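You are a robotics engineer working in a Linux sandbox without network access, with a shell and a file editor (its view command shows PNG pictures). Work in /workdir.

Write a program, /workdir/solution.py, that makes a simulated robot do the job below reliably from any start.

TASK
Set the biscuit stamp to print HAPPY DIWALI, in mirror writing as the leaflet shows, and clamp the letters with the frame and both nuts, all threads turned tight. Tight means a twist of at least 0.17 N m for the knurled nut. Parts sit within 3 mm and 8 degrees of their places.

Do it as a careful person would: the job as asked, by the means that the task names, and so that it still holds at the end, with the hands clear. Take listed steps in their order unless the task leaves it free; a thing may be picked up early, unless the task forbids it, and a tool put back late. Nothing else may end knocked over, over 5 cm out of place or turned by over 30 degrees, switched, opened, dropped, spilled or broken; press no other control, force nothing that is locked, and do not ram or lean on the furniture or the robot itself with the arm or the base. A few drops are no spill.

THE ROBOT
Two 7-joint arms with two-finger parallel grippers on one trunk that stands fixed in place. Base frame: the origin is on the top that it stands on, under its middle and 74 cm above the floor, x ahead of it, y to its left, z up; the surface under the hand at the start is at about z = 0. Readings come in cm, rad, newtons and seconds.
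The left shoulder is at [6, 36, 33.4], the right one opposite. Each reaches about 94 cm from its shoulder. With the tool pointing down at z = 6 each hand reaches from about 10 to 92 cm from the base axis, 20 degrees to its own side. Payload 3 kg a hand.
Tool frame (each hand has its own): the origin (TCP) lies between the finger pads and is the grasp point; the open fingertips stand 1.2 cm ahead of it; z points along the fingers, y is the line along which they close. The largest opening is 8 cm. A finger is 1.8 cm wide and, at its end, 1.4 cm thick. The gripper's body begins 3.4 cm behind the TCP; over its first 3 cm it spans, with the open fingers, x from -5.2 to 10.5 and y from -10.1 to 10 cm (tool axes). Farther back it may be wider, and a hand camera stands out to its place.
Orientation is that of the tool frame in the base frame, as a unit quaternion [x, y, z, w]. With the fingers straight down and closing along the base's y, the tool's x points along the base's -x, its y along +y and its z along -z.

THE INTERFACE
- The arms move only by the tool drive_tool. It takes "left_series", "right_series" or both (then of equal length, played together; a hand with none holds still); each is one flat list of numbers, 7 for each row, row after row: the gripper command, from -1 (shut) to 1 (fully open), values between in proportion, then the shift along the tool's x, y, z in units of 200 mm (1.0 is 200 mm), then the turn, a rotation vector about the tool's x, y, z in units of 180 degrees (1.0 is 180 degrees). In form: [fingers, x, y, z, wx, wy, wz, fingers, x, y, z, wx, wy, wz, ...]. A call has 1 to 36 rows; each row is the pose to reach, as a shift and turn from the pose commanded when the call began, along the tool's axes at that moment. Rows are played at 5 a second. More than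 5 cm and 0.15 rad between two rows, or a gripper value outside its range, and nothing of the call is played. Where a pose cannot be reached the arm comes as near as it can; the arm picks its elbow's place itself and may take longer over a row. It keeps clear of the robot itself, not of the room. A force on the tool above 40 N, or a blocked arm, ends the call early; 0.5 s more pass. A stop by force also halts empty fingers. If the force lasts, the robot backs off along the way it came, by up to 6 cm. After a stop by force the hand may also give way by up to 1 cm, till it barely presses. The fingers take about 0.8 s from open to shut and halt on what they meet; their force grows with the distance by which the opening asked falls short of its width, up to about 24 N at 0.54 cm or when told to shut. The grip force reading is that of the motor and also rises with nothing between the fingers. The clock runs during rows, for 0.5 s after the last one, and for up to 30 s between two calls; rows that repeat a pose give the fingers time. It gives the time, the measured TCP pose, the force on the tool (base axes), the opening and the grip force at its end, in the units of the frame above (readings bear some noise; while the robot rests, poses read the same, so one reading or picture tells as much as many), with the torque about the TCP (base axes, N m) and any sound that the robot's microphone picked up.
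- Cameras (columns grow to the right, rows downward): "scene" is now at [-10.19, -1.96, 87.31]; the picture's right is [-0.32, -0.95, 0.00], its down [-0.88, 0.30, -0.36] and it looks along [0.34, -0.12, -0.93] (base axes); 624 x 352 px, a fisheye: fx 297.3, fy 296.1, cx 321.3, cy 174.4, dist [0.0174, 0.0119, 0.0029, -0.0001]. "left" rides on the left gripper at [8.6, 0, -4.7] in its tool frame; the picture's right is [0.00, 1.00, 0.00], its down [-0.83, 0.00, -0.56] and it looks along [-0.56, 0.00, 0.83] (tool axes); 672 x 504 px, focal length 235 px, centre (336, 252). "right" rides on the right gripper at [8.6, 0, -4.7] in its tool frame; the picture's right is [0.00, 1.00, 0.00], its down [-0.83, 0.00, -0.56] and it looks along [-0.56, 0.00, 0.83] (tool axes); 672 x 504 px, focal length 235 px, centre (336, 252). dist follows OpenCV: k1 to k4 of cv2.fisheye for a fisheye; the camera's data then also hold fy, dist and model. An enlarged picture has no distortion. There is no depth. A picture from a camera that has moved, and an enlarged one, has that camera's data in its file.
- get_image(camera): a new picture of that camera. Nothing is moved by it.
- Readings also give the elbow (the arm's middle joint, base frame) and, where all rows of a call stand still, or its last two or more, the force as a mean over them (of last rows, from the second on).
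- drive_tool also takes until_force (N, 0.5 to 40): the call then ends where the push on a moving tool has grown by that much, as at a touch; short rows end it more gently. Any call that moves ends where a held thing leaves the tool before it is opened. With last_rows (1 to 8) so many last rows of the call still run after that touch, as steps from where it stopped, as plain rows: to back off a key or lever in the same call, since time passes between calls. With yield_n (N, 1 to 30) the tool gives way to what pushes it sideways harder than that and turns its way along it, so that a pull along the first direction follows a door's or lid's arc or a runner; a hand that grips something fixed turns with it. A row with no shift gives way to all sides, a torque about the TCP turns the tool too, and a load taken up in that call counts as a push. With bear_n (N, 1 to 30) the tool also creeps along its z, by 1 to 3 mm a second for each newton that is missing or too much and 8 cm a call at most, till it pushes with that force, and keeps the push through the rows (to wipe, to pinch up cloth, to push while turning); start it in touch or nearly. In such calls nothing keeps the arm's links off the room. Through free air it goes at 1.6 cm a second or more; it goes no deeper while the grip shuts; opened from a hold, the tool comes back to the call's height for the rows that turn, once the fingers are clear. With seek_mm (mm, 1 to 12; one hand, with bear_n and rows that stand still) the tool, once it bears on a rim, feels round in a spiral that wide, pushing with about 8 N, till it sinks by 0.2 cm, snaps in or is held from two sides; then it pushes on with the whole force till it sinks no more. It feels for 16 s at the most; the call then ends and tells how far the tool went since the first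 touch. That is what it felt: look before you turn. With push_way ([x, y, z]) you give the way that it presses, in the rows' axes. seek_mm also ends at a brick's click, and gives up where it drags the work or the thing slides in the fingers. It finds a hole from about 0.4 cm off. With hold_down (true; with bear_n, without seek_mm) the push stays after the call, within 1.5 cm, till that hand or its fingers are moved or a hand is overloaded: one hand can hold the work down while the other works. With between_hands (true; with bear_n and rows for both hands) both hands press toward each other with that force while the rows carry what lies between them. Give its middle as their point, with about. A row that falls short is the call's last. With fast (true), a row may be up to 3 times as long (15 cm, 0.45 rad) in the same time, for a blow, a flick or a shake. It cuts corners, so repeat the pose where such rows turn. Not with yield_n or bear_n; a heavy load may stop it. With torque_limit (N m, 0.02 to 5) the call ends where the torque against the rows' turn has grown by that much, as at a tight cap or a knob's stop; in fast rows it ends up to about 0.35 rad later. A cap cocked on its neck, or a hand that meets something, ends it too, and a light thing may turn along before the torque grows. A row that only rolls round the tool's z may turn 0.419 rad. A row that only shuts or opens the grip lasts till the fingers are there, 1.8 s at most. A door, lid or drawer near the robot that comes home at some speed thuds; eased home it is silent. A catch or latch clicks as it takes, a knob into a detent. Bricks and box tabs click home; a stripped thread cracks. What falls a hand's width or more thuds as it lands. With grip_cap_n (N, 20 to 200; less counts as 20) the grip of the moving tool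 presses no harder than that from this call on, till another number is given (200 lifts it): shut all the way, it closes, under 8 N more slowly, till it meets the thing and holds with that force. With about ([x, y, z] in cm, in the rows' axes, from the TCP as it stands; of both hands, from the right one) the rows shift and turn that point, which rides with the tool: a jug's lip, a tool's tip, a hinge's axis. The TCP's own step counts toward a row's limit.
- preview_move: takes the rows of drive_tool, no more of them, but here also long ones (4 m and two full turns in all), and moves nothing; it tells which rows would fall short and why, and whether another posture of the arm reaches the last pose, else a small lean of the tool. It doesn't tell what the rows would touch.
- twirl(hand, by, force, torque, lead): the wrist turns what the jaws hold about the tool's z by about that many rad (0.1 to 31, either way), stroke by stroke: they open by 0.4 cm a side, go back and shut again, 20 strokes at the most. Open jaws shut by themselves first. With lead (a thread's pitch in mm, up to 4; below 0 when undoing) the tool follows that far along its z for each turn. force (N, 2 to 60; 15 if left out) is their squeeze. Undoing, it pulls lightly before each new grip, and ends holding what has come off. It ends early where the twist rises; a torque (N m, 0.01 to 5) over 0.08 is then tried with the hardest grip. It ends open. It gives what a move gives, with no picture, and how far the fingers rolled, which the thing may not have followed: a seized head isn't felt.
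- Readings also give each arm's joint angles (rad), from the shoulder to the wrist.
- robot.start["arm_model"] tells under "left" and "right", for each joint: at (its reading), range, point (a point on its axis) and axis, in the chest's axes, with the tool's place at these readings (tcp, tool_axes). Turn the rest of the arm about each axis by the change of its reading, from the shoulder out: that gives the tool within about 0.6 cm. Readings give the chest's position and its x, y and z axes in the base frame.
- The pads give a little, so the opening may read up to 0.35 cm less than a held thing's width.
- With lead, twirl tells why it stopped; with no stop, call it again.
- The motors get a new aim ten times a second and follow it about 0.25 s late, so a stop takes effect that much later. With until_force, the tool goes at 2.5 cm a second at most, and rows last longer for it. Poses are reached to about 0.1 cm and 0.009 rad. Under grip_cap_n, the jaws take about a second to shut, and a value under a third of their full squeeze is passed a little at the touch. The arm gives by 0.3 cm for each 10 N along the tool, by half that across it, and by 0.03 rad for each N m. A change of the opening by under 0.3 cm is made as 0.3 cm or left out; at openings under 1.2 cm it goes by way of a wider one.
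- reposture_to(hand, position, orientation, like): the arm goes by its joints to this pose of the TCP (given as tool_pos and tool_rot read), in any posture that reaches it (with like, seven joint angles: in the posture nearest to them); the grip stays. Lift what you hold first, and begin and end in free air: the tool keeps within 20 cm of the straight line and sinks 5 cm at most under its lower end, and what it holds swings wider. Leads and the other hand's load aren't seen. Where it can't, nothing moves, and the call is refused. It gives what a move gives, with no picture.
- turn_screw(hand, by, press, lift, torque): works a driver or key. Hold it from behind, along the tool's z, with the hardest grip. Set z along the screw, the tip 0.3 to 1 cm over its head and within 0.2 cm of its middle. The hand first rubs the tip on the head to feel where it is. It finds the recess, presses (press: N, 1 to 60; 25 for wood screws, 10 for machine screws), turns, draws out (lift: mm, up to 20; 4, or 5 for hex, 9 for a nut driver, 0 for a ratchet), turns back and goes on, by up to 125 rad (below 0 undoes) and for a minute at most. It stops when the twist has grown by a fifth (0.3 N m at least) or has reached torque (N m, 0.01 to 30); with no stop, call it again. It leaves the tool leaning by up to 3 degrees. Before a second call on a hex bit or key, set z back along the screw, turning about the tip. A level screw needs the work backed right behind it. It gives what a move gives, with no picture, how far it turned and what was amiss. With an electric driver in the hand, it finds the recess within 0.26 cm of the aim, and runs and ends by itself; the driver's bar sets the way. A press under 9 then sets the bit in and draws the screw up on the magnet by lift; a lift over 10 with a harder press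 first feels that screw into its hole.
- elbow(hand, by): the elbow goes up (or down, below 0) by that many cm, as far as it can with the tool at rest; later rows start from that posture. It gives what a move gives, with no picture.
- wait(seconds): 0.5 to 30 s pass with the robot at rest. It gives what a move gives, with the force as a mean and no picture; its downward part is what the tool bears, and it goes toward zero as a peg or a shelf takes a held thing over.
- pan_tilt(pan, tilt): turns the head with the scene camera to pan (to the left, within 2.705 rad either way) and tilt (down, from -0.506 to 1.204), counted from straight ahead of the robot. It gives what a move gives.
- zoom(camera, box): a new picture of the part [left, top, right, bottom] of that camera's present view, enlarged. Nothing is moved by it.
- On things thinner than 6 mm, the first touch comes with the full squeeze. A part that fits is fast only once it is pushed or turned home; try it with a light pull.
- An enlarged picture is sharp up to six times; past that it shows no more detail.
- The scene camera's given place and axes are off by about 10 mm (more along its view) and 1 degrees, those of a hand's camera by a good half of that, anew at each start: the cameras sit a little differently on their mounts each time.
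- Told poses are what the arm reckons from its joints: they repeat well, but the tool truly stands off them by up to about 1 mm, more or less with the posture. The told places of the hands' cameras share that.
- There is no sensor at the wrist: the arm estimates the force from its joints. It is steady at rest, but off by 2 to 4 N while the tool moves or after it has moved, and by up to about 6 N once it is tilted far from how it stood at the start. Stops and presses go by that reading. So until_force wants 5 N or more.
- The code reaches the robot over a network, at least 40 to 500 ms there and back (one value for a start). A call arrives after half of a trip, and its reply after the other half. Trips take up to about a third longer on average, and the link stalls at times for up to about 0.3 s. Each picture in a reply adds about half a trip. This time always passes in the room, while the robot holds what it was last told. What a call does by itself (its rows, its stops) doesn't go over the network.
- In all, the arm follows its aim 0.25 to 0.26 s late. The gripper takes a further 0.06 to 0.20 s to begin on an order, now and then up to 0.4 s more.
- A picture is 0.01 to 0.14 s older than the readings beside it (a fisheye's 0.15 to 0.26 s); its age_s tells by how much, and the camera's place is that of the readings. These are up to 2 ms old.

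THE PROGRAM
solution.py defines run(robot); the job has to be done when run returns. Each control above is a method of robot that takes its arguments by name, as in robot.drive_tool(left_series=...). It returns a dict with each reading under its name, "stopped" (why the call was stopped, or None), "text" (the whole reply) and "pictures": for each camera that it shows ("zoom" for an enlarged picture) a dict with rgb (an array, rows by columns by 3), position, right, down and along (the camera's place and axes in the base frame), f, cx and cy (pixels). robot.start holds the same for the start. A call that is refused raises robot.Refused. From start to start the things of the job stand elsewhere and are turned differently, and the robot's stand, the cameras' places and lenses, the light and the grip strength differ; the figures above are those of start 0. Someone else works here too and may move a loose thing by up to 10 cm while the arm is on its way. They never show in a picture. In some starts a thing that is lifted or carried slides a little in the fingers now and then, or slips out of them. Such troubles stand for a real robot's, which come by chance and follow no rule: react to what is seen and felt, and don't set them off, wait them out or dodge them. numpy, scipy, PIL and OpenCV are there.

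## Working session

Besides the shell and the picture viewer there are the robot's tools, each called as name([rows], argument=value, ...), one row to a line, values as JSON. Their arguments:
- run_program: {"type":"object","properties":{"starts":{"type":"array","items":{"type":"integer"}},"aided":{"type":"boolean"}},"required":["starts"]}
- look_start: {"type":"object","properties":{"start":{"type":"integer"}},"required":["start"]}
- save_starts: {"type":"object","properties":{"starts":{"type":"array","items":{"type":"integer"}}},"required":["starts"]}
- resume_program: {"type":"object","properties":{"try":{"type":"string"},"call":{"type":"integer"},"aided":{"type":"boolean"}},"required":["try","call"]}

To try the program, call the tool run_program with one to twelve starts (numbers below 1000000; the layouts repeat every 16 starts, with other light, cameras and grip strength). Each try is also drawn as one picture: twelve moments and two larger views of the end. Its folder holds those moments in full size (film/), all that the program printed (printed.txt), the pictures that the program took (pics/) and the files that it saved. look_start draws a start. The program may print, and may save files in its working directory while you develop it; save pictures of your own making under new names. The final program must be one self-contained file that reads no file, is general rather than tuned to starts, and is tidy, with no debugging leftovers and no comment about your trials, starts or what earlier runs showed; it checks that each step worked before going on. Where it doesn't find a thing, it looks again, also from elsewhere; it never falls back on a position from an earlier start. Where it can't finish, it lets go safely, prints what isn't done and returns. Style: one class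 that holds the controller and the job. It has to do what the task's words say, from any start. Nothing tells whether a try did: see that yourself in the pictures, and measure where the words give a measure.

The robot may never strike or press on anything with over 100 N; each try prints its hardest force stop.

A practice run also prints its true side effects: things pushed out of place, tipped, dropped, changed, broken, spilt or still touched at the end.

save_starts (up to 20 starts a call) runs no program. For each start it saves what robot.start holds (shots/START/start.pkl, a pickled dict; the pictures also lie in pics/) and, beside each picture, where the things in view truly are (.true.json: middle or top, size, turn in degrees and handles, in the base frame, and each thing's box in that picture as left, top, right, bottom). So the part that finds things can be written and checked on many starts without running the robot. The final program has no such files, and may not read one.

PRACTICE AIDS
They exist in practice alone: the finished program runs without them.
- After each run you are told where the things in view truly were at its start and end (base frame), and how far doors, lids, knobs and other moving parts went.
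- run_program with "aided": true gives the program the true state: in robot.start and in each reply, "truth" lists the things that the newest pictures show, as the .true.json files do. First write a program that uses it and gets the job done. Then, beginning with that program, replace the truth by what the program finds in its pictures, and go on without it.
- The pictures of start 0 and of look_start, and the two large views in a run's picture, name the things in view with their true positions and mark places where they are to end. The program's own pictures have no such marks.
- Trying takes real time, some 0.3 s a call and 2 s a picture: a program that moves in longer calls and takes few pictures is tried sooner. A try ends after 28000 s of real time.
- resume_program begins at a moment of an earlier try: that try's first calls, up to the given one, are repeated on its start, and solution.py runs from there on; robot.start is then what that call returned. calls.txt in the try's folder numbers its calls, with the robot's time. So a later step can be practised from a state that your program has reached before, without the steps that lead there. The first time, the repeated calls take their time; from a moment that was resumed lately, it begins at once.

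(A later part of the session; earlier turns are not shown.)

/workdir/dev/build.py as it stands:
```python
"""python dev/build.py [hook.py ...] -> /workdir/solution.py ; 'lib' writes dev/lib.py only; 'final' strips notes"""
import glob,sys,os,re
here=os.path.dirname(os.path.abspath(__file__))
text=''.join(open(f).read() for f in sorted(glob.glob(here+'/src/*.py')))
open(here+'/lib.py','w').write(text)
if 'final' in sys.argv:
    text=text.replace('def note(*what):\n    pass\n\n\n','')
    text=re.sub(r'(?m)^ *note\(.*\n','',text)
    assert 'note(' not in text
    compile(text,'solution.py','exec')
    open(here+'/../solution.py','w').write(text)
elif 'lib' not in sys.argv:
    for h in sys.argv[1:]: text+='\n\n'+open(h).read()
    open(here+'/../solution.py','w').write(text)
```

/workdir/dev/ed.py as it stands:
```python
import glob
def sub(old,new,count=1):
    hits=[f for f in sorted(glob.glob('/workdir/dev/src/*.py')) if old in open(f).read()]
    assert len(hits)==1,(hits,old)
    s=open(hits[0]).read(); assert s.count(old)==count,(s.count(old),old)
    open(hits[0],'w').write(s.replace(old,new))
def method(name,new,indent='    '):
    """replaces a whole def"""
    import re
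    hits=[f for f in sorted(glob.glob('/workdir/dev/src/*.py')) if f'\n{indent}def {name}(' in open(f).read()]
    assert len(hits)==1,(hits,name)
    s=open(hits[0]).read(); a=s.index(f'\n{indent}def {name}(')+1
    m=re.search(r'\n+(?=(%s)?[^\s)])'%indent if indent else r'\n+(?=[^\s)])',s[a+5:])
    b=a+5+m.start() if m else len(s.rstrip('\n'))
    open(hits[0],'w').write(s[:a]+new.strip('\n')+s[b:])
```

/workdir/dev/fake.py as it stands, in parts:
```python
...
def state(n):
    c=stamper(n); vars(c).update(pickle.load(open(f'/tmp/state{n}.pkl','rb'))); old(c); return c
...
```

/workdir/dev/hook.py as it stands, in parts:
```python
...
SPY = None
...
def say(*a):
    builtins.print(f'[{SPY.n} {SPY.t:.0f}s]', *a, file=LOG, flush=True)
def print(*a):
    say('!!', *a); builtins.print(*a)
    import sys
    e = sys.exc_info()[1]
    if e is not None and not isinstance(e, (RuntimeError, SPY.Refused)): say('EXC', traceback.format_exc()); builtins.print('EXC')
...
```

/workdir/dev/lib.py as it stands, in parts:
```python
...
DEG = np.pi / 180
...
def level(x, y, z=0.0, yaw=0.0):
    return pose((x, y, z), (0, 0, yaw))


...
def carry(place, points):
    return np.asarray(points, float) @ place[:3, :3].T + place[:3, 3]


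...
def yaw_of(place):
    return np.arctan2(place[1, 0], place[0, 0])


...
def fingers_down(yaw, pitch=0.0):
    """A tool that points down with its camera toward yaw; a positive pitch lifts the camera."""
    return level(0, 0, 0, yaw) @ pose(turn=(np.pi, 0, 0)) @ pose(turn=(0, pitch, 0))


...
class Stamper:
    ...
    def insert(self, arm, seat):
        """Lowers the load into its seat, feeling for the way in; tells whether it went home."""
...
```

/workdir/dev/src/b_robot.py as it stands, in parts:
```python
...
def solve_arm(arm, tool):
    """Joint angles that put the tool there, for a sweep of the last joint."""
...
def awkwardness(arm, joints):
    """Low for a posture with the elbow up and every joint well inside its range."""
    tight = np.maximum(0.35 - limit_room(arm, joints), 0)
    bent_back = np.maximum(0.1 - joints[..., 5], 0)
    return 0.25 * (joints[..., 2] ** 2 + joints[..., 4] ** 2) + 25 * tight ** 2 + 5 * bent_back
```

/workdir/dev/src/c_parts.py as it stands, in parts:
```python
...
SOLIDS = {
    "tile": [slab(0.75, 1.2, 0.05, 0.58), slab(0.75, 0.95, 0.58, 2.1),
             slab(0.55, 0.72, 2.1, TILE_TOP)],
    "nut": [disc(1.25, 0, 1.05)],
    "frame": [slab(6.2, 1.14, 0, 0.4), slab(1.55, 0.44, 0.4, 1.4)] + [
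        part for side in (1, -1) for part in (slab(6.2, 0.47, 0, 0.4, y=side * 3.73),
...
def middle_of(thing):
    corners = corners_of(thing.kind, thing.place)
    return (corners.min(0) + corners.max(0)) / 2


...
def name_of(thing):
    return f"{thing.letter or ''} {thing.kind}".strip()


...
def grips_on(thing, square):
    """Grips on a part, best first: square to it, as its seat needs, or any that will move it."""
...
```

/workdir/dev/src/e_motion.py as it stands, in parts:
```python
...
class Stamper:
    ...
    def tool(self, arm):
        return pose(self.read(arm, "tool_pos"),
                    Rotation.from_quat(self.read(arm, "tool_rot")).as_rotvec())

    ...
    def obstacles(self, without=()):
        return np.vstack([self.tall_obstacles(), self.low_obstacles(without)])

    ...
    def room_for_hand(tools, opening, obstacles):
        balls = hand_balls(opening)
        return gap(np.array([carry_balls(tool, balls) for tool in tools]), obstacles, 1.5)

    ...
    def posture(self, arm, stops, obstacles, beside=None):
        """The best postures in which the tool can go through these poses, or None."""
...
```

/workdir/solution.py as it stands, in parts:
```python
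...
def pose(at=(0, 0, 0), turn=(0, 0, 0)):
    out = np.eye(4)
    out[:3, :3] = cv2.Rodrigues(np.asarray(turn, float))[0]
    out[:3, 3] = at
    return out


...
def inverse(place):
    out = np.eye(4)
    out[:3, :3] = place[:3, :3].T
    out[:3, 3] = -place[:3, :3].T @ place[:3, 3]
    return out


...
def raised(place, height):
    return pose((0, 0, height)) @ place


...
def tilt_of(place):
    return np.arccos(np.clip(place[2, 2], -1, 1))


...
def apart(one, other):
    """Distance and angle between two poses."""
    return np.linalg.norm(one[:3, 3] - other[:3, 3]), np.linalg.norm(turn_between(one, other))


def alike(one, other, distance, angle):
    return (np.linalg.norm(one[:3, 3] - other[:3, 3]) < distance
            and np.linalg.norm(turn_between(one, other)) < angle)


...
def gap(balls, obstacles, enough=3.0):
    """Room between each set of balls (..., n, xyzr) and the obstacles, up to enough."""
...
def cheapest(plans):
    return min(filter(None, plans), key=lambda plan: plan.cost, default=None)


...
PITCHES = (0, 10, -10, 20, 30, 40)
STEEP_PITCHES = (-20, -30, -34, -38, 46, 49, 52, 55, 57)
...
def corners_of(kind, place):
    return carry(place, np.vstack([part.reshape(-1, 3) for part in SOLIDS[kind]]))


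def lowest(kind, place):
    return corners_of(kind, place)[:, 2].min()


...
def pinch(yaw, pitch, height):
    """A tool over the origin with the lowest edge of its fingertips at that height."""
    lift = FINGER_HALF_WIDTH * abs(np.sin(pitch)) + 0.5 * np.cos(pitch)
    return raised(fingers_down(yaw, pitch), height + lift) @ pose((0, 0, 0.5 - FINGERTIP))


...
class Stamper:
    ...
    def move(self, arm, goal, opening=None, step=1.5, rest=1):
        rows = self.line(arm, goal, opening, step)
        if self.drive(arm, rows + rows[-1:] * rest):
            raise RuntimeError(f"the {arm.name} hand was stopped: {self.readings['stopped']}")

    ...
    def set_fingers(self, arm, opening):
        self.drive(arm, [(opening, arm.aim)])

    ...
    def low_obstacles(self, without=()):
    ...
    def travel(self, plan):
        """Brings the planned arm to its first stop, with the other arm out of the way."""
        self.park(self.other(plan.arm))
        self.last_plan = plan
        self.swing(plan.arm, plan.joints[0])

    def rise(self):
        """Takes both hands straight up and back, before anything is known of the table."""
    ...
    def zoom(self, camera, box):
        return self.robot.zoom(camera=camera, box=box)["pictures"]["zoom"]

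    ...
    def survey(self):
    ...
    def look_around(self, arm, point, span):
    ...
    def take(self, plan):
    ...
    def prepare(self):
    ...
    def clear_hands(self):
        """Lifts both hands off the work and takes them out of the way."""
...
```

View /tmp/m2.png

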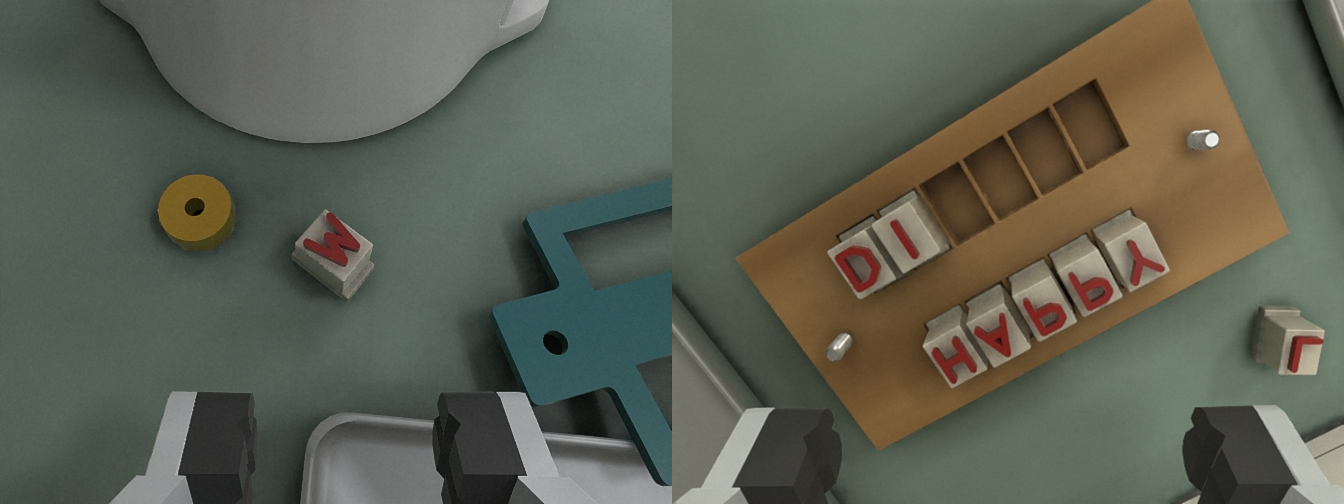

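```bash
cd /workdir; cat > /tmp/w1.py <<'EOF'
import sys; sys.path.insert(0,'/workdir/dev')
from fake import *
c=state(9)
for a in c.arms:
    j=solve_arm(a,level(42,a.shoulder[1],50)@fingers_down(np.pi)); a.rest=j[awkwardness(a,j).argmin()]
w=[t for t in c.things if t.letter=='W'][0]
print([ (name_of(t),middle_of(t)) for t in c.things if middle_of(t)[1]<-15])
def overlap(g):
    # contact edges
    out=[]
    low,high=carry(g.held,SOLIDS['tile'][1])
    for s in (1,-1):
        k=np.argmax(s*low[:,1]); pts=np.linspace(low[k],high[k],31)
        inside=(abs(pts[:,0])<0.9)&(pts[:,2]<1.2)&(pts[:,2]>-0.9)
        out.append(inside.mean()*1.52)
    return np.round(out,2)
for x,y,yaw in ((17.6,-34.3,146),(16.1,-34.5,108)):
    w.place=level(x,y,0,yaw*DEG); obs=c.obstacles([w]); n=0
    print('---',x,y,yaw)
    for g in grips_on(w,False):
        r=c.room_for_hand([g.tool],g.opening,obs)[0]
        if r<0.1: continue
        p=[c.posture(a,g.stops,obs) for a in c.arms]
        print(f'cost{g.cost:.2f} yaw{np.degrees(yaw_of(g.tool)):.0f} rel{(np.degrees(yaw_of(g.tool))-yaw)%180:.0f} pitch{np.degrees(np.arcsin(g.tool[2,0])):.0f} tcp{g.tool[:3,3]} w{g.width:.2f} room{r:.2f} ov{overlap(g)}',[q and round(q.cost,1) for q in p])
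        n+=1
        if n>40: break
EOF
python /tmp/w1.py
```

```text
[('W tile', array([ 17.52, -34.12,   1.22])), ('Y tile', array([ 31.  , -21.56,   1.62])), ('frame', array([ 17.3 , -20.67,   1.29])), ('T tile', array([ 30.95, -25.94,   1.62]))]
--- 17.6 -34.3 146
cost3.40 yaw16 rel50 pitch-34 tcp[ 18.41 -34.07   2.35] w2.37 room0.26 ov[0.49 0.78] [np.float64(1.6), None]
cost3.75 yaw-174 rel40 pitch55 tcp[ 18.17 -34.24   2.28] w2.42 room0.12 ov[1.13 1.03] [np.float64(1.6), np.float64(0.7)]
cost3.85 yaw16 rel50 pitch-34 tcp[ 18.41 -34.07   2.65] w2.37 room0.29 ov[0.2  0.49] [np.float64(1.6), None]
cost3.88 yaw16 rel50 pitch-38 tcp[ 18.01 -34.18   3.  ] w2.37 room0.18 ov[0.1  0.49] [np.float64(1.6), None]
cost4.05 yaw26 rel60 pitch-38 tcp[ 18.39 -33.91   2.65] w2.25 room0.15 ov[0.   0.64] [np.float64(1.6), None]
cost4.08 yaw16 rel50 pitch-34 tcp[ 18.41 -34.07   2.35] w2.37 room0.26 ov[0.49 0.78] [np.float64(1.6), None]
cost4.20 yaw-174 rel40 pitch55 tcp[ 18.17 -34.24   2.58] w2.42 room0.12 ov[0.83 0.74] [np.float64(1.6), np.float64(0.7)]
cost4.25 yaw16 rel50 pitch-38 tcp[ 18.01 -34.18   3.25] w2.37 room0.22 ov[0.   0.25] [np.float64(1.6), None]
cost4.30 yaw-174 rel40 pitch52 tcp[ 18.6 -34.2   2.3] w2.42 room0.12 ov[0.54 0.44] [np.float64(1.6), np.float64(0.9)]
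cost4.30 yaw-174 rel40 pitch57 tcp[ 18.18 -34.24   2.56] w2.42 room0.12 ov[0.88 0.78] [np.float64(1.6), np.float64(0.5)]
cost4.38 yaw-4 rel30 pitch-34 tcp[ 18.44 -34.36   3.  ] w2.40 room0.26 ov[0.1 0. ] [np.float64(1.6), None]
cost4.38 yaw6 rel40 pitch-34 tcp[ 18.44 -34.21   3.  ] w2.42 room0.30 ov[0.   0.05] [np.float64(1.6), None]
cost4.38 yaw16 rel50 pitch-34 tcp[ 18.41 -34.07   3.  ] w2.37 room0.29 ov[0.   0.15] [np.float64(1.6), None]
cost4.42 yaw-174 rel40 pitch55 tcp[ 18.17 -34.24   2.28] w2.42 room0.12 ov[1.13 1.03] [np.float64(1.6), np.float64(0.7)]
cost4.53 yaw16 rel50 pitch-34 tcp[ 18.41 -34.07   2.65] w2.37 room0.29 ov[0.2  0.49] [np.float64(1.6), None]
cost4.55 yaw16 rel50 pitch-38 tcp[ 18.01 -34.18   3.  ] w2.37 room0.18 ov[0.1  0.49] [np.float64(1.6), None]
cost4.57 yaw16 rel50 pitch-38 tcp[ 18.45 -34.06   3.  ] w2.37 room0.24 ov[0.   0.15] [np.float64(1.6), None]
cost4.57 yaw26 rel60 pitch-38 tcp[ 18.39 -33.91   3.  ] w2.25 room0.32 ov[0.   0.29] [np.float64(1.6), None]
cost4.72 yaw-174 rel40 pitch55 tcp[ 18.17 -34.24   2.93] w2.42 room0.17 ov[0.49 0.39] [np.float64(1.6), np.float64(0.7)]
cost4.72 yaw26 rel60 pitch-38 tcp[ 18.39 -33.91   2.65] w2.25 room0.15 ov[0.   0.64] [np.float64(1.6), None]
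cost4.75 yaw-174 rel40 pitch52 tcp[ 18.6 -34.2   2.6] w2.42 room0.17 ov[0.25 0.15] [np.float64(1.6), np.float64(0.9)]
cost4.75 yaw-164 rel50 pitch52 tcp[ 18.56 -34.02   2.6 ] w2.37 room0.14 ov[0.49 0.  ] [np.float64(1.6), np.float64(0.9)]
cost4.75 yaw-4 rel30 pitch-34 tcp[ 18.44 -34.36   3.25] w2.40 room0.31 ov[0. 0.] [np.float64(1.6), None]
cost4.75 yaw6 rel40 pitch-34 tcp[ 18.44 -34.21   3.25] w2.42 room0.46 ov[0. 0.] [np.float64(1.6), None]
cost4.75 yaw16 rel50 pitch-34 tcp[ 18.41 -34.07   3.25] w2.37 room0.29 ov[0. 0.] [np.float64(1.6), None]
cost4.83 yaw-174 rel40 pitch57 tcp[ 18.18 -34.24   2.91] w2.42 room0.12 ov[0.54 0.44] [np.float64(1.6), np.float64(0.6)]
cost4.88 yaw-174 rel40 pitch55 tcp[ 18.17 -34.24   2.58] w2.42 room0.12 ov[0.83 0.74] [np.float64(1.6), np.float64(0.7)]
cost4.90 yaw-174 rel40 pitch55 tcp[ 18.62 -34.19   2.58] w2.42 room0.12 ov[0.25 0.15] [np.float64(1.6), np.float64(0.6)]
cost4.92 yaw16 rel50 pitch-38 tcp[ 18.01 -34.18   3.25] w2.37 room0.22 ov[0.   0.25] [np.float64(1.6), None]
cost4.95 yaw16 rel50 pitch-38 tcp[ 18.45 -34.06   3.25] w2.37 room0.36 ov[0. 0.] [np.float64(1.6), None]
cost4.95 yaw26 rel60 pitch-38 tcp[ 18.39 -33.91   3.25] w2.25 room0.20 ov[0.   0.05] [np.float64(1.6), None]
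cost4.97 yaw-174 rel40 pitch52 tcp[ 18.6 -34.2   2.3] w2.42 room0.12 ov[0.54 0.44] [np.float64(1.6), np.float64(0.9)]
cost4.97 yaw-174 rel40 pitch57 tcp[ 18.18 -34.24   2.56] w2.42 room0.12 ov[0.88 0.78] [np.float64(1.6), np.float64(0.5)]
cost5.05 yaw-4 rel30 pitch-34 tcp[ 18.44 -34.36   3.  ] w2.40 room0.26 ov[0.1 0. ] [np.float64(1.6), None]
cost5.05 yaw6 rel40 pitch-34 tcp[ 18.44 -34.21   3.  ] w2.42 room0.30 ov[0.   0.05] [np.float64(1.6), None]
cost5.05 yaw16 rel50 pitch-34 tcp[ 18.41 -34.07   3.  ] w2.37 room0.29 ov[0.   0.15] [np.float64(1.6), None]
cost5.10 yaw176 rel30 pitch55 tcp[ 18.17 -34.34   3.18] w2.40 room0.19 ov[0.   0.29] [None, np.float64(0.8)]
cost5.10 yaw-174 rel40 pitch55 tcp[ 18.17 -34.24   3.18] w2.42 room0.30 ov[0.25 0.15] [np.float64(1.6), np.float64(0.8)]
cost5.10 yaw-164 rel50 pitch55 tcp[ 18.15 -34.14   3.18] w2.37 room0.18 ov[0.25 0.  ] [np.float64(1.6), np.float64(0.8)]
cost5.20 yaw-174 rel40 pitch57 tcp[ 18.18 -34.24   3.16] w2.42 room0.16 ov[0.29 0.2 ] [np.float64(1.6), np.float64(0.6)]
cost5.25 yaw16 rel50 pitch-38 tcp[ 18.45 -34.06   3.  ] w2.37 room0.24 ov[0.   0.15] [np.float64(1.6), None]
--- 16.1 -34.5 108
```

```bash
cd /workdir; cp solution.py dev/final_037.py; cat > /tmp/ed4.py <<'EOF'
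import sys; sys.path.insert(0,'/workdir/dev')
from ed import *
method('ways_to_upright','''
def ways_to_upright(kind, square):
    """Heights for the fingertips, and the hand's ways to a standing part: yaw, pitch, shift along
    and across the pads, and cost. With a shift across, the closing fingers sweep the part out."""
    tile = kind == "tile"
    step, heights = {"tile": (180, (0.85, 1.15, 1.5)) if square else (10, (0.85, 1.15, 1.5, 1.75)),
                     "nut": (10, (0.2, 0.58)), "frame": (180 if square else 90, (0.6,))}[kind]
    pitches = PITCHES if square else PITCHES + STEEP_PITCHES
    shifts = (-0.25, 0.25) if square and tile else (0,)
    ways = [(yaw + 90 * (kind == "frame"), pitch, shift, 0,
             abs(pitch) / 20 + (tile and yaw % 90 > 0))
            for yaw, pitch, shift in product(range(0, 360, step), pitches, shifts)]
    steep = [way for way in ways if way[1] in STEEP_PITCHES]
    ways += [(yaw, pitch, -np.sign(pitch) * (0.45 if tile else 0.2), 0, cost + 0.7)
             for yaw, pitch, _, _, cost in steep]
    return heights, ways + [(yaw, pitch, 0, aside, cost + 0.8) for yaw, pitch, _, _, cost in steep
                            for aside in (-2.2, 2.2) if kind != "frame"]
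''',indent='')
method('ways_to_fallen','''
def ways_to_fallen(kind):
    """The same for a fallen part. Taken aslant from its top end, it can be stood up."""
    shift = -0.5 if kind == "tile" else 0.0
    return (0.2, 0.6, 0.95), [(180, 45, shift, 0, 0), (180, 38, shift, 0, 0.5)] + [
        (yaw, pitch, 0, 0, 8 + abs(pitch) / 20)
        for yaw, pitch in product(range(0, 360, 15), PITCHES + STEEP_PITCHES)]


def grip_on(thing, stand, yaw, pitch, shift, aside, height, play):
    """A grip, given about the level pose of the part's stand, and the stops on the way to it."""
    heading = level(0, 0, 0, yaw * DEG)
    tool = heading @ level(shift, 0) @ pinch(0, pitch * DEG, height)
    corners = corners_of(thing.kind, inverse(stand) @ thing.place)
    width = 2 * abs(corners[corners[:, 2] > height] @ tool[:3, 1]).max()
    round_about = thing.kind == "nut" and tilt_of(thing.place) < 30 * DEG
    held = inverse(stand @ tool) @ (thing.place @ heading if round_about else thing.place)
    tool = stand @ tool @ pose((0, aside, 0))
    above = raised(tool @ pose((0, 0, -3)), 0.4) if pitch > 45 else raised(tool, 2.5)
    return Record(thing=thing, tool=tool, held=held, width=width,
                  opening=min(width + play + 2 * abs(aside), 8),
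                  stops=[above @ pose((0, 0, -3.5)), above, tool])
''',indent='')
method('grips_on','''
def grips_on(thing, square):
    """Grips on a part, best first: square to it, as its seat needs, or any that will move it."""
    if tilt_of(thing.place) < 30 * DEG:
        stand = thing.place
        heights, ways = ways_to_upright(thing.kind, square)
    elif square:
        return
    else:
        heading = thing.place[:2, 2 if abs(thing.place[2, 2]) < 0.8 else 0]
        stand = level(*middle_of(thing)[:2], lowest(thing.kind, thing.place),
                      np.arctan2(heading[1], heading[0]))
        heights, ways = ways_to_fallen(thing.kind)
    for cost, *way in sorted((cost + 1.5 * (height - heights[0] + 1 - play), *way, height, play)
                             for (*way, cost), height, play in product(ways, heights, (1.0, 0.55))):
        yield Record(**vars(grip_on(thing, stand, *way)), cost=cost)
''',indent='')
EOF
python /tmp/ed4.py; cat > /tmp/jobG.py <<'EOF'
def job(c):
    c.rise(); c.prepare()
    rng = np.random.default_rng(int(abs(SPY.start['left_tool_pos'][0]*1000+SPY.start['right_tool_pos'][1]*100)))
    def free_tile():
        ts = [t for t in c.things if t.kind == 'tile' and t.letter and tilt_of(t.place) < 0.1 and abs(t.place[2, 3]) < 0.2]
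        return sorted(ts, key=lambda t: -gap(np.array([[*middle_of(t)[:2], 2, 0]]), c.low_obstacles([t]), 10))
    done = 0
    for trial in range(200):
        if done >= 22: break
        rel = rng.choice([0, 20, 30, 40, 50, 60, 70, 90]) * rng.choice([1, -1]); pitch = rng.choice([55, 55, -34, 49])
        height = rng.choice([0.85, 1.15, 1.5, 1.75]); aside = rng.choice([0, 0, 2.2, -2.2]); shift = 0 if aside else rng.choice([0, -np.sign(pitch) * .45])
        def plan_for(things):
            best = None
            for t in things:
                obs = c.obstacles([t])
                for half in (0, 180):
                    g = grip_on(t, t.place, rel + half, pitch, shift, aside, height, 1.0)
                    if c.room_for_hand([g.tool] + g.stops, g.opening, obs).min() < 0.12: continue
                    if gap(np.array([[*middle_of(t)[:2], 2, 0]]), c.low_obstacles([t]), 10) < 3.5: continue
                    for a in c.arms:
                        p = c.posture(a, g.stops, obs)
                        if p: p.grip, p.direct = g, False; best = cheapest([best, p])
            return best
        p = plan_for(free_tile()[:4])
        if not p: continue
        try:
            c.travel(p); c.move(p.arm, p.stops[0], max(p.grip.opening, 3)); m = middle_of(p.grip.thing); c.look_around(p.arm, m, 8)
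            t = min(c.things, key=lambda t: np.linalg.norm(middle_of(t) - m)); arm = p.arm
            g = min((grip_on(t, t.place, rel + half, pitch, shift, aside, height, 1.0) for half in (0, 180)), key=lambda g: apart(g.stops[0], arm.aim)[1])
            if not alike(g.stops[0], arm.aim, 3, .3): continue
            p.grip = g; done += 1; m = middle_of(t)
            axis = carry(g.held, np.linspace((0, 0, 0), (0, 0, 2.1), 43)); bite = np.mean((abs(axis[:, 0]) < .9) & (axis[:, 2] < 1.2)) * 2.1
            try:
                c.take(p); ok = f'OK w{c.width(arm):.2f}'
                c.move(arm, raised(arm.aim, 3)); SPY.zoom(camera=arm.name, box=[300, 200, 400, 300])
                c.move(arm, g.stops[1]); c.move(arm, raised(g.tool, .1)); arm.load = None; c.set_fingers(arm, 3.5)
            except RuntimeError as e:
                ok = 'FAIL ' + str(e); arm.load = None; c.set_fingers(arm, 3.5)
            c.move(arm, g.stops[1]); c.move(arm, g.stops[0]); c.things = [x for x in c.things if x is not t]
            c.look_around(arm, m, 8)
            t2 = min(c.things, key=lambda t: np.linalg.norm(middle_of(t) - m)); d = (middle_of(t2) - m)[:2]; h = g.tool[:2, 0] / np.linalg.norm(g.tool[:2, 0])
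            say(f'TRIAL rel{rel} p{pitch} sh{shift:.2f} as{aside} h{height} bite{bite:.2f} {ok} fwd{d @ h:.2f} side{d @ g.tool[:2, 1]:.2f} tilt{np.degrees(tilt_of(t2.place)):.0f}')
        except RuntimeError as e:
            say('ERR', e); c.clear_hands(); c.survey()
    c.clear_hands()
EOF
python dev/build.py dev/hook.py /tmp/jobG.py; python /tmp/t7.py 9
```

```text
9 10s H:r1.5[2,1] A:r0.9 P:r1.1 P:l2.3 p20[1,1,2] Y:l1.3 D:r0.8 I:l0.9[1,2,3] W:l6.1 p-34 STAGE@[ 18. -34.] 7s A:r1.8[2,1,1] L:r1.0 p-10 STAGE@[41.  8.] I:r2.1 p20 frame:l2.0[1,2,1] nut:l1.1 nut MISSING T:l2.5 e26 T:r2.8 e30[2,1,1,2]
```

run_program(starts=[3,4,6,7,8,41], aided=true)

```text
start 3: the program ran to its end; ended at 562 s after 385 calls; force stops 0; side effects: none; picture: runs/038_start3/film.png
truly, at the start (base frame, cm): stamp block middle [36.8, -4.8, 1.9], turned -90.0 degrees; letter h tile middle [38.8, 22.9, 1.6], turned -90.0 degrees; letter a tile middle [45.5, 31.3, 1.2], turned 132.0 degrees; letter p tile middle [23.9, 15.1, 1.2], turned 58.0 degrees; letter p tile middle [20.6, 6.3, 1.2], turned -53.0 degrees; letter y tile middle [36.0, -26.6, 1.6], turned -90.0 degrees; letter d tile middle [48.8, -14.6, 1.2], turned 36.0 degrees; letter i tile middle [46.3, 2.3, 1.2], turned -127.0 degrees; letter w tile middle [41.3, -37.7, 1.6], turned -5.0 degrees; letter a tile middle [38.8, 17.7, 1.6], turned -90.0 degrees; letter l tile middle [20.5, 1.4, 1.2], turned -131.0 degrees; letter i tile middle [26.5, -5.0, 1.2], turned -101.0 degrees; teal frame middle [24.7, -19.6, 1.5], turned 90.0 degrees; knurled nut middle [22.0, -37.3, 0.5], turned 168.0 degrees; knurled nut middle [48.7, -34.2, 0.9], turned -122.0 degrees; letter e tile middle [45.0, 22.9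, 1.6], turned -90.0 degrees
truly, at the end (base frame, cm): stamp block middle [36.8, -4.8, 1.9], turned -90.0 degrees; letter h tile middle [38.8, 22.9, 1.6], turned -90.0 degrees; letter a tile middle [46.1, 32.8, 1.2], turned 142.0 degrees; letter p tile middle [14.7, 19.1, 1.2], turned 97.0 degrees; letter p tile middle [20.6, 6.3, 1.2], turned -53.0 degrees; letter y tile middle [36.0, -26.6, 1.6], turned -90.0 degrees; letter d tile middle [48.8, -14.6, 1.2], turned 36.0 degrees; letter i tile middle [46.3, 2.3, 1.2], turned -127.0 degrees; letter w tile middle [41.3, -37.7, 1.6], turned -5.0 degrees; letter a tile middle [38.8, 17.7, 1.6], turned -90.0 degrees; letter l tile middle [20.1, 3.0, 1.2], turned -123.0 degrees; letter i tile middle [21.1, -8.0, 0.8], turned 49.0 degrees; teal frame middle [24.7, -19.6, 1.5], turned 90.0 degrees; knurled nut middle [22.0, -37.3, 0.5], turned 168.0 degrees; knurled nut middle [48.7, -34.2, 0.9], turned -122.0 degrees

start 4: the program ran to its end; ended at 602 s after 419 calls; force stops 0; side effects: none; picture: runs/038_start4/film.png
truly, at the start (base frame, cm): stamp block middle [35.7, 6.3, 1.9], turned -83.0 degrees; letter h tile middle [38.8, 32.9, 1.6], turned -90.0 degrees; letter a tile middle [19.8, 9.0, 1.2], turned -40.0 degrees; letter p tile middle [45.7, 41.6, 1.2], turned 119.0 degrees; letter d tile middle [48.7, 13.8, 1.2], turned 115.0 degrees; letter w tile middle [20.5, -19.5, 1.2], turned -160.0 degrees; letter a tile middle [38.8, 27.7, 1.6], turned -90.0 degrees; letter l tile middle [48.1, 8.6, 1.2], turned -96.0 degrees; letter i tile middle [22.4, 27.0, 1.2], turned 4.0 degrees; teal frame middle [52.1, -25.4, 1.9], turned 160.0 degrees; knurled nut middle [51.7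, -19.4, 0.5], turned 98.0 degrees; knurled nut middle [46.9, -1.2, 0.5], turned -61.0 degrees; stamp leaflet middle [62.5, 7.2, 13.3], turned -91.0 degrees; letter e tile middle [45.0, 32.9, 1.6], turned -90.0 degrees; letter tray middle [38.8, 27.7, 0.7], turned -90.0 degrees; frame tray middle [38.8, -18.8, 0.8], turned -90.0 degrees
truly, at the end (base frame, cm): stamp block middle [35.7, 6.3, 1.9], turned -83.0 degrees; letter h tile middle [29.9, 29.5, 1.6], turned -81.0 degrees; letter a tile middle [21.9, 9.6, 1.2], turned -49.0 degrees; letter p tile middle [23.9, 17.3, 1.2], turned 162.0 degrees; letter p tile middle [46.2, 40.1, 1.2], turned 101.0 degrees; letter y tile middle [36.0, -16.6, 1.6], turned -90.0 degrees; letter d tile middle [42.4, 12.7, 1.2], turned 111.0 degrees; letter i tile middle [20.4, 34.5, 1.2], turned 124.0 degrees; letter w tile middle [22.9, -18.5, 1.2], turned -160.0 degrees; letter a tile middle [31.0, 24.1, 1.6], turned -78.0 degrees; letter l tile middle [52.1, 0.3, 1.2], turned -111.0 degrees; letter i tile middle [23.6, 31.7, 1.2], turned 77.0 degrees; teal frame middle [52.1, -25.4, 1.9], turned 160.0 degrees; knurled nut middle [51.7, -19.4, 0.5], turned 98.0 degrees; knurled nut middle [46.9, -1.2, 0.5], turned -61.0 degrees

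start 6: the program ran to its end; ended at 548 s after 404 calls; force stops 0; side effects: none; picture: runs/038_start6/film.png
truly, at the start (base frame, cm): stamp block middle [36.8, 5.2, 1.9], turned -90.0 degrees; letter h tile middle [40.0, 34.1, 1.6], turned -89.0 degrees; letter p tile middle [45.6, 12.2, 1.2], turned 60.0 degrees; letter y tile middle [36.0, -16.6, 1.6], turned -90.0 degrees; letter d tile middle [36.2, 35.6, 1.6], turned 169.0 degrees; letter a tile middle [40.1, 28.9, 1.6], turned -89.0 degrees; teal frame middle [32.6, -33.5, 1.7], turned -70.0 degrees; knurled nut middle [47.8, -13.7, 0.9], turned -145.0 degrees; stamp leaflet middle [63.3, 4.2, 13.3], turned -91.0 degrees; letter e tile middle [46.2, 34.2, 1.6], turned -89.0 degrees; letter tray middle [40.1, 28.9, 0.7], turned -89.0 degrees; frame tray middle [38.8, -18.8, 0.8], turned -90.0 degrees; letter t tile middle [36.0, -21.0, 1.6], turned -90.0 degrees; napkin middle [31.5, 54.3, 2.0], its own corners [[32.4, 55.7, 0.1], [21.8, 48.7, 0.3], [21.5, 58.3, 0.8], [31.9, 51.8, 5.4]], 19% lying open
truly, at the end (base frame, cm): stamp block middle [37.1, 4.9, 1.9], turned -92.0 degrees; letter h tile middle [40.0, 34.1, 1.6], turned -89.0 degrees; letter a tile middle [18.0, 24.9, 1.2], turned 170.0 degrees; letter p tile middle [43.6, 13.3, 1.2], turned 60.0 degrees; letter p tile middle [19.4, 15.6, 1.2], turned 82.0 degrees; letter y tile middle [36.0, -16.6, 1.6], turned -90.0 degrees; letter d tile middle [36.2, 35.6, 1.6], turned 169.0 degrees; letter i tile middle [29.0, 14.8, 1.2], turned 36.0 degrees; letter a tile middle [40.1, 28.9, 1.6], turned -89.0 degrees; teal frame middle [32.6, -33.5, 1.7], turned -70.0 degrees; knurled nut middle [27.1, 4.7, 0.5],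 turned -19.0 degrees; knurled nut middle [47.8, -13.7, 0.9], turned -145.0 degrees

start 7: the program ran to its end; ended at 632 s after 420 calls; force stops 0; side effects: none; picture: runs/038_start7/film.png
truly, at the start (base frame, cm): stamp block middle [33.7, 5.7, 1.9], turned -81.0 degrees; letter h tile middle [33.8, 32.9, 1.6], turned -90.0 degrees; letter a tile middle [22.9, 13.2, 1.2], turned 153.0 degrees; letter p tile middle [53.8, 29.7, 1.2], turned -81.0 degrees; letter p tile middle [30.8, 45.1, 1.2], turned 24.0 degrees; letter i tile middle [28.2, 39.0, 1.2], turned 123.0 degrees; letter w tile middle [7.0, -6.9, 1.2], turned 142.0 degrees; letter a tile middle [33.8, 27.7, 1.6], turned -90.0 degrees; letter i tile middle [15.5, 17.5, 1.2], turned 127.0 degrees; teal frame middle [39.8, -18.8, 2.3], turned -90.0 degrees; knurled nut middle [17.4, 10.0, 0.5], turned 43.0 degrees; knurled nut middle [47.4, -32.3, 0.5], turned -14.0 degrees; stamp leaflet middle [57.1, 3.6, 13.3], turned -87.0 degrees; letter e tile middle [40.0, 32.9, 1.6], turned -90.0 degrees; frame tray middle [33.8, -18.8, 0.8], turned -90.0 degrees; letter tray middle [33.8, 27.7, 0.7], turned -90.0 degrees
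truly, at the end (base frame, cm): stamp block middle [33.7, 5.7, 1.9], turned -81.0 degrees; letter h tile middle [33.8, 32.9, 1.6], turned -90.0 degrees; letter a tile middle [18.8, 12.3, 1.2], turned -146.0 degrees; letter p tile middle [54.5, 28.1, 1.2], turned 25.0 degrees; letter p tile middle [30.8, 45.1, 1.2], turned 24.0 degrees; letter y tile middle [31.0, -16.6, 1.6], turned -90.0 degrees; letter d tile middle [20.1, -4.9, 1.2], turned -87.0 degrees; letter i tile middle [28.2, 39.0, 1.2], turned 123.0 degrees; letter w tile middle [3.4, -9.4, 1.2], turned 96.0 degrees; letter a tile middle [33.8, 27.7, 1.6], turned -90.0 degrees; letter l tile middle [22.7, -1.4, 1.2], turned -66.0 degrees; letter i tile middle [19.5, 19.6, 1.2], turned 92.0 degrees; teal frame middle [39.8, -18.8, 2.3], turned -90.0 degrees; knurled nut middle [17.4, 10.0, 0.5], turned 43.0 degrees; knurled nut middle [47.4, -32.3, 0.5], turned -14.0 degrees

start 8: the program ran to its end; ended at 619 s after 409 calls; force stops 0; side effects: none; picture: runs/038_start8/film.png
truly, at the start (base frame, cm): stamp block middle [38.7, -3.0, 1.9], turned -96.0 degrees; letter h tile middle [38.2, 23.6, 1.6], turned -88.0 degrees; letter a tile middle [30.8, 16.5, 1.6], turned -100.0 degrees; letter p tile middle [27.1, -3.8, 1.2], turned 163.0 degrees; letter p tile middle [22.8, 11.5, 1.2], turned -5.0 degrees; letter d tile middle [57.7, 23.1, 1.2], turned -61.0 degrees; letter i tile middle [48.4, -9.5, 1.2], turned 83.0 degrees; letter w tile middle [30.7, -29.1, 1.6], turned -34.0 degrees; letter a tile middle [38.4, 18.4, 1.6], turned -88.0 degrees; letter l tile middle [41.7, -23.1, 1.6], turned 77.0 degrees; letter i tile middle [21.0, 2.4, 1.2], turned -8.0 degrees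; teal frame middle [36.0, -44.2, 1.4], turned -169.0 degrees; knurled nut middle [43.3, -37.1, 0.9], turned -52.0 degrees; knurled nut middle [26.0, -13.0, 0.5], turned 92.0 degrees; letter e tile middle [44.4, 23.8, 1.6], turned -88.0 degrees; stamp leaflet middle [62.3, -5.1, 13.3], turned -89.0 degrees
truly, at the end (base frame, cm): stamp block middle [38.7, -3.0, 1.9], turned -96.0 degrees; letter h tile middle [38.2, 23.6, 1.6], turned -88.0 degrees; letter a tile middle [30.8, 16.5, 1.6], turned -100.0 degrees; letter p tile middle [25.2, -3.9, 1.2], turned 141.0 degrees; letter p tile middle [20.9, 10.1, 1.2], turned 36.0 degrees; letter y tile middle [36.0, -26.6, 1.6], turned -90.0 degrees; letter d tile middle [52.3, 18.4, 1.2], turned -85.0 degrees; letter i tile middle [48.4, -9.5, 1.2], turned 83.0 degrees; letter w tile middle [30.7, -29.1, 1.6], turned -34.0 degrees; letter a tile middle [38.4, 18.4, 1.6], turned -88.0 degrees; letter l tile middle [41.7, -23.1, 1.6], turned 77.0 degrees; letter i tile middle [17.5, -5.1, 1.2], turned 49.0 degrees; teal frame middle [36.0, -44.2, 1.4], turned -169.0 degrees; knurled nut middle [43.3, -37.1, 0.9], turned -52.0 degrees; knurled nut middle [26.0, -13.0, 0.5], turned 92.0 degrees

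start 41: the program ran to its end; ended at 136 s after 114 calls; force stops 0; side effects: none; picture: runs/038_start41/film.png
truly, at the start (base frame, cm): stamp block middle [31.8, 0.2, 1.9], turned -90.0 degrees; letter h tile middle [33.8, 27.9, 1.6], turned -90.0 degrees; letter y tile middle [31.0, -21.6, 1.6], turned -90.0 degrees; letter i tile middle [40.7, -8.6, 1.2], turned -47.0 degrees; letter w tile middle [17.6, -34.3, 1.2], turned 146.0 degrees; letter a tile middle [33.8, 22.7, 1.6], turned -90.0 degrees; letter l tile middle [41.2, 7.8, 1.2], turned -121.0 degrees; letter i tile middle [50.5, 27.3, 1.2], turned -105.0 degrees; teal frame middle [17.3, -20.8, 1.5], turned 110.0 degrees; knurled nut middle [21.3, -12.2, 0.5], turned -117.0 degrees; knurled nut middle [16.4, -39.0, 0.5], turned -166.0 degrees; stamp leaflet middle [56.3, 0.1, 13.3], turned -89.0 degrees; letter e tile middle [40.0, 27.9, 1.6], turned -90.0 degrees; frame tray middle [33.8, -23.8, 0.8], turned -90.0 degrees; letter t tile middle [31.0, -26.0, 1.6], turned -90.0 degrees; letter tray middle [33.8, 22.7, 0.7], turned -90.0 degrees
truly, at the end (base frame, cm): stamp block middle [31.8, 0.2, 1.9], turned -90.0 degrees; letter a tile middle [33.8, 22.7, 1.6], turned -90.0 degrees; letter l tile middle [41.2, 7.8, 1.2], turned -121.0 degrees; letter i tile middle [50.5, 27.3, 1.2], turned -105.0 degrees; teal frame middle [17.3, -20.8, 1.5], turned 110.0 degrees; letter e tile middle [40.0, 27.9, 1.6], turned -90.0 degrees; letter tray middle [33.8, 22.7, 0.7], turned -90.0 degrees; stamp leaflet middle [56.3, 0.1, 13.3], turned -89.0 degrees; napkin middle [26.5, 49.3, 2.0], its own corners [[27.4, 50.7, 0.1], [16.8, 43.7, 0.3], [16.5, 53.3, 0.8], [26.9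, 46.8, 5.4]], 19% lying open
Traceback (most recent call last):
  File "solution.py", line 2095, in job
    c.move(arm, g.stops[1]); c.move(arm, g.stops[0]); c.things = [x for x in c.things if x is not t]
                             ~~~~~~^^^^^^^^^^^^^^^^^
  File "solution.py", line 903, in move
    if self.drive(arm, rows + rows[-1:] * rest):
       ~~~~~~~~~~^^^^^^^^^^^^^^^^^^^^^^^^^^^^^^
  File "solution.py", line 883, in drive
    raise RuntimeError(f"the {arm.name} hand fell short of its aim")
RuntimeError: the right hand fell short of its aim

During handling of the above exception, another exception occurred:

Traceback (most recent call last):
  File "solution.py", line 2050, in run
    globals().get('job', Stamper.work)(c)
    ~~~~~~~~~~~~~~~~~~~~~~~~~~~~~~~~~~^^^
  File "solution.py", line 2100, in job
    say('ERR', e); c.clear_hands(); c.survey()
                   ~~~~~~~~~~~~~^^
  File "solution.py", line 1876, in clear_hands
    self.park(arm)
    ~~~~~~~~~^^^^^
  File "solution.py", line 1105, in park
    self.swing(arm, arm.rest)
    ~~~~~~~~~~^^^^^^^^^^^^^^^
  File "solution.py", line 1094, in swing
    for joints in self.route(arm, goal, refused):
                  ~~~~~~~~~~^^^^^^^^^^^^^^^^^^^^
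  File "solution.py", line 1066, in route
    raise RuntimeError(f"no free way for the {arm.name} arm")
RuntimeError: no free way for the right arm
```

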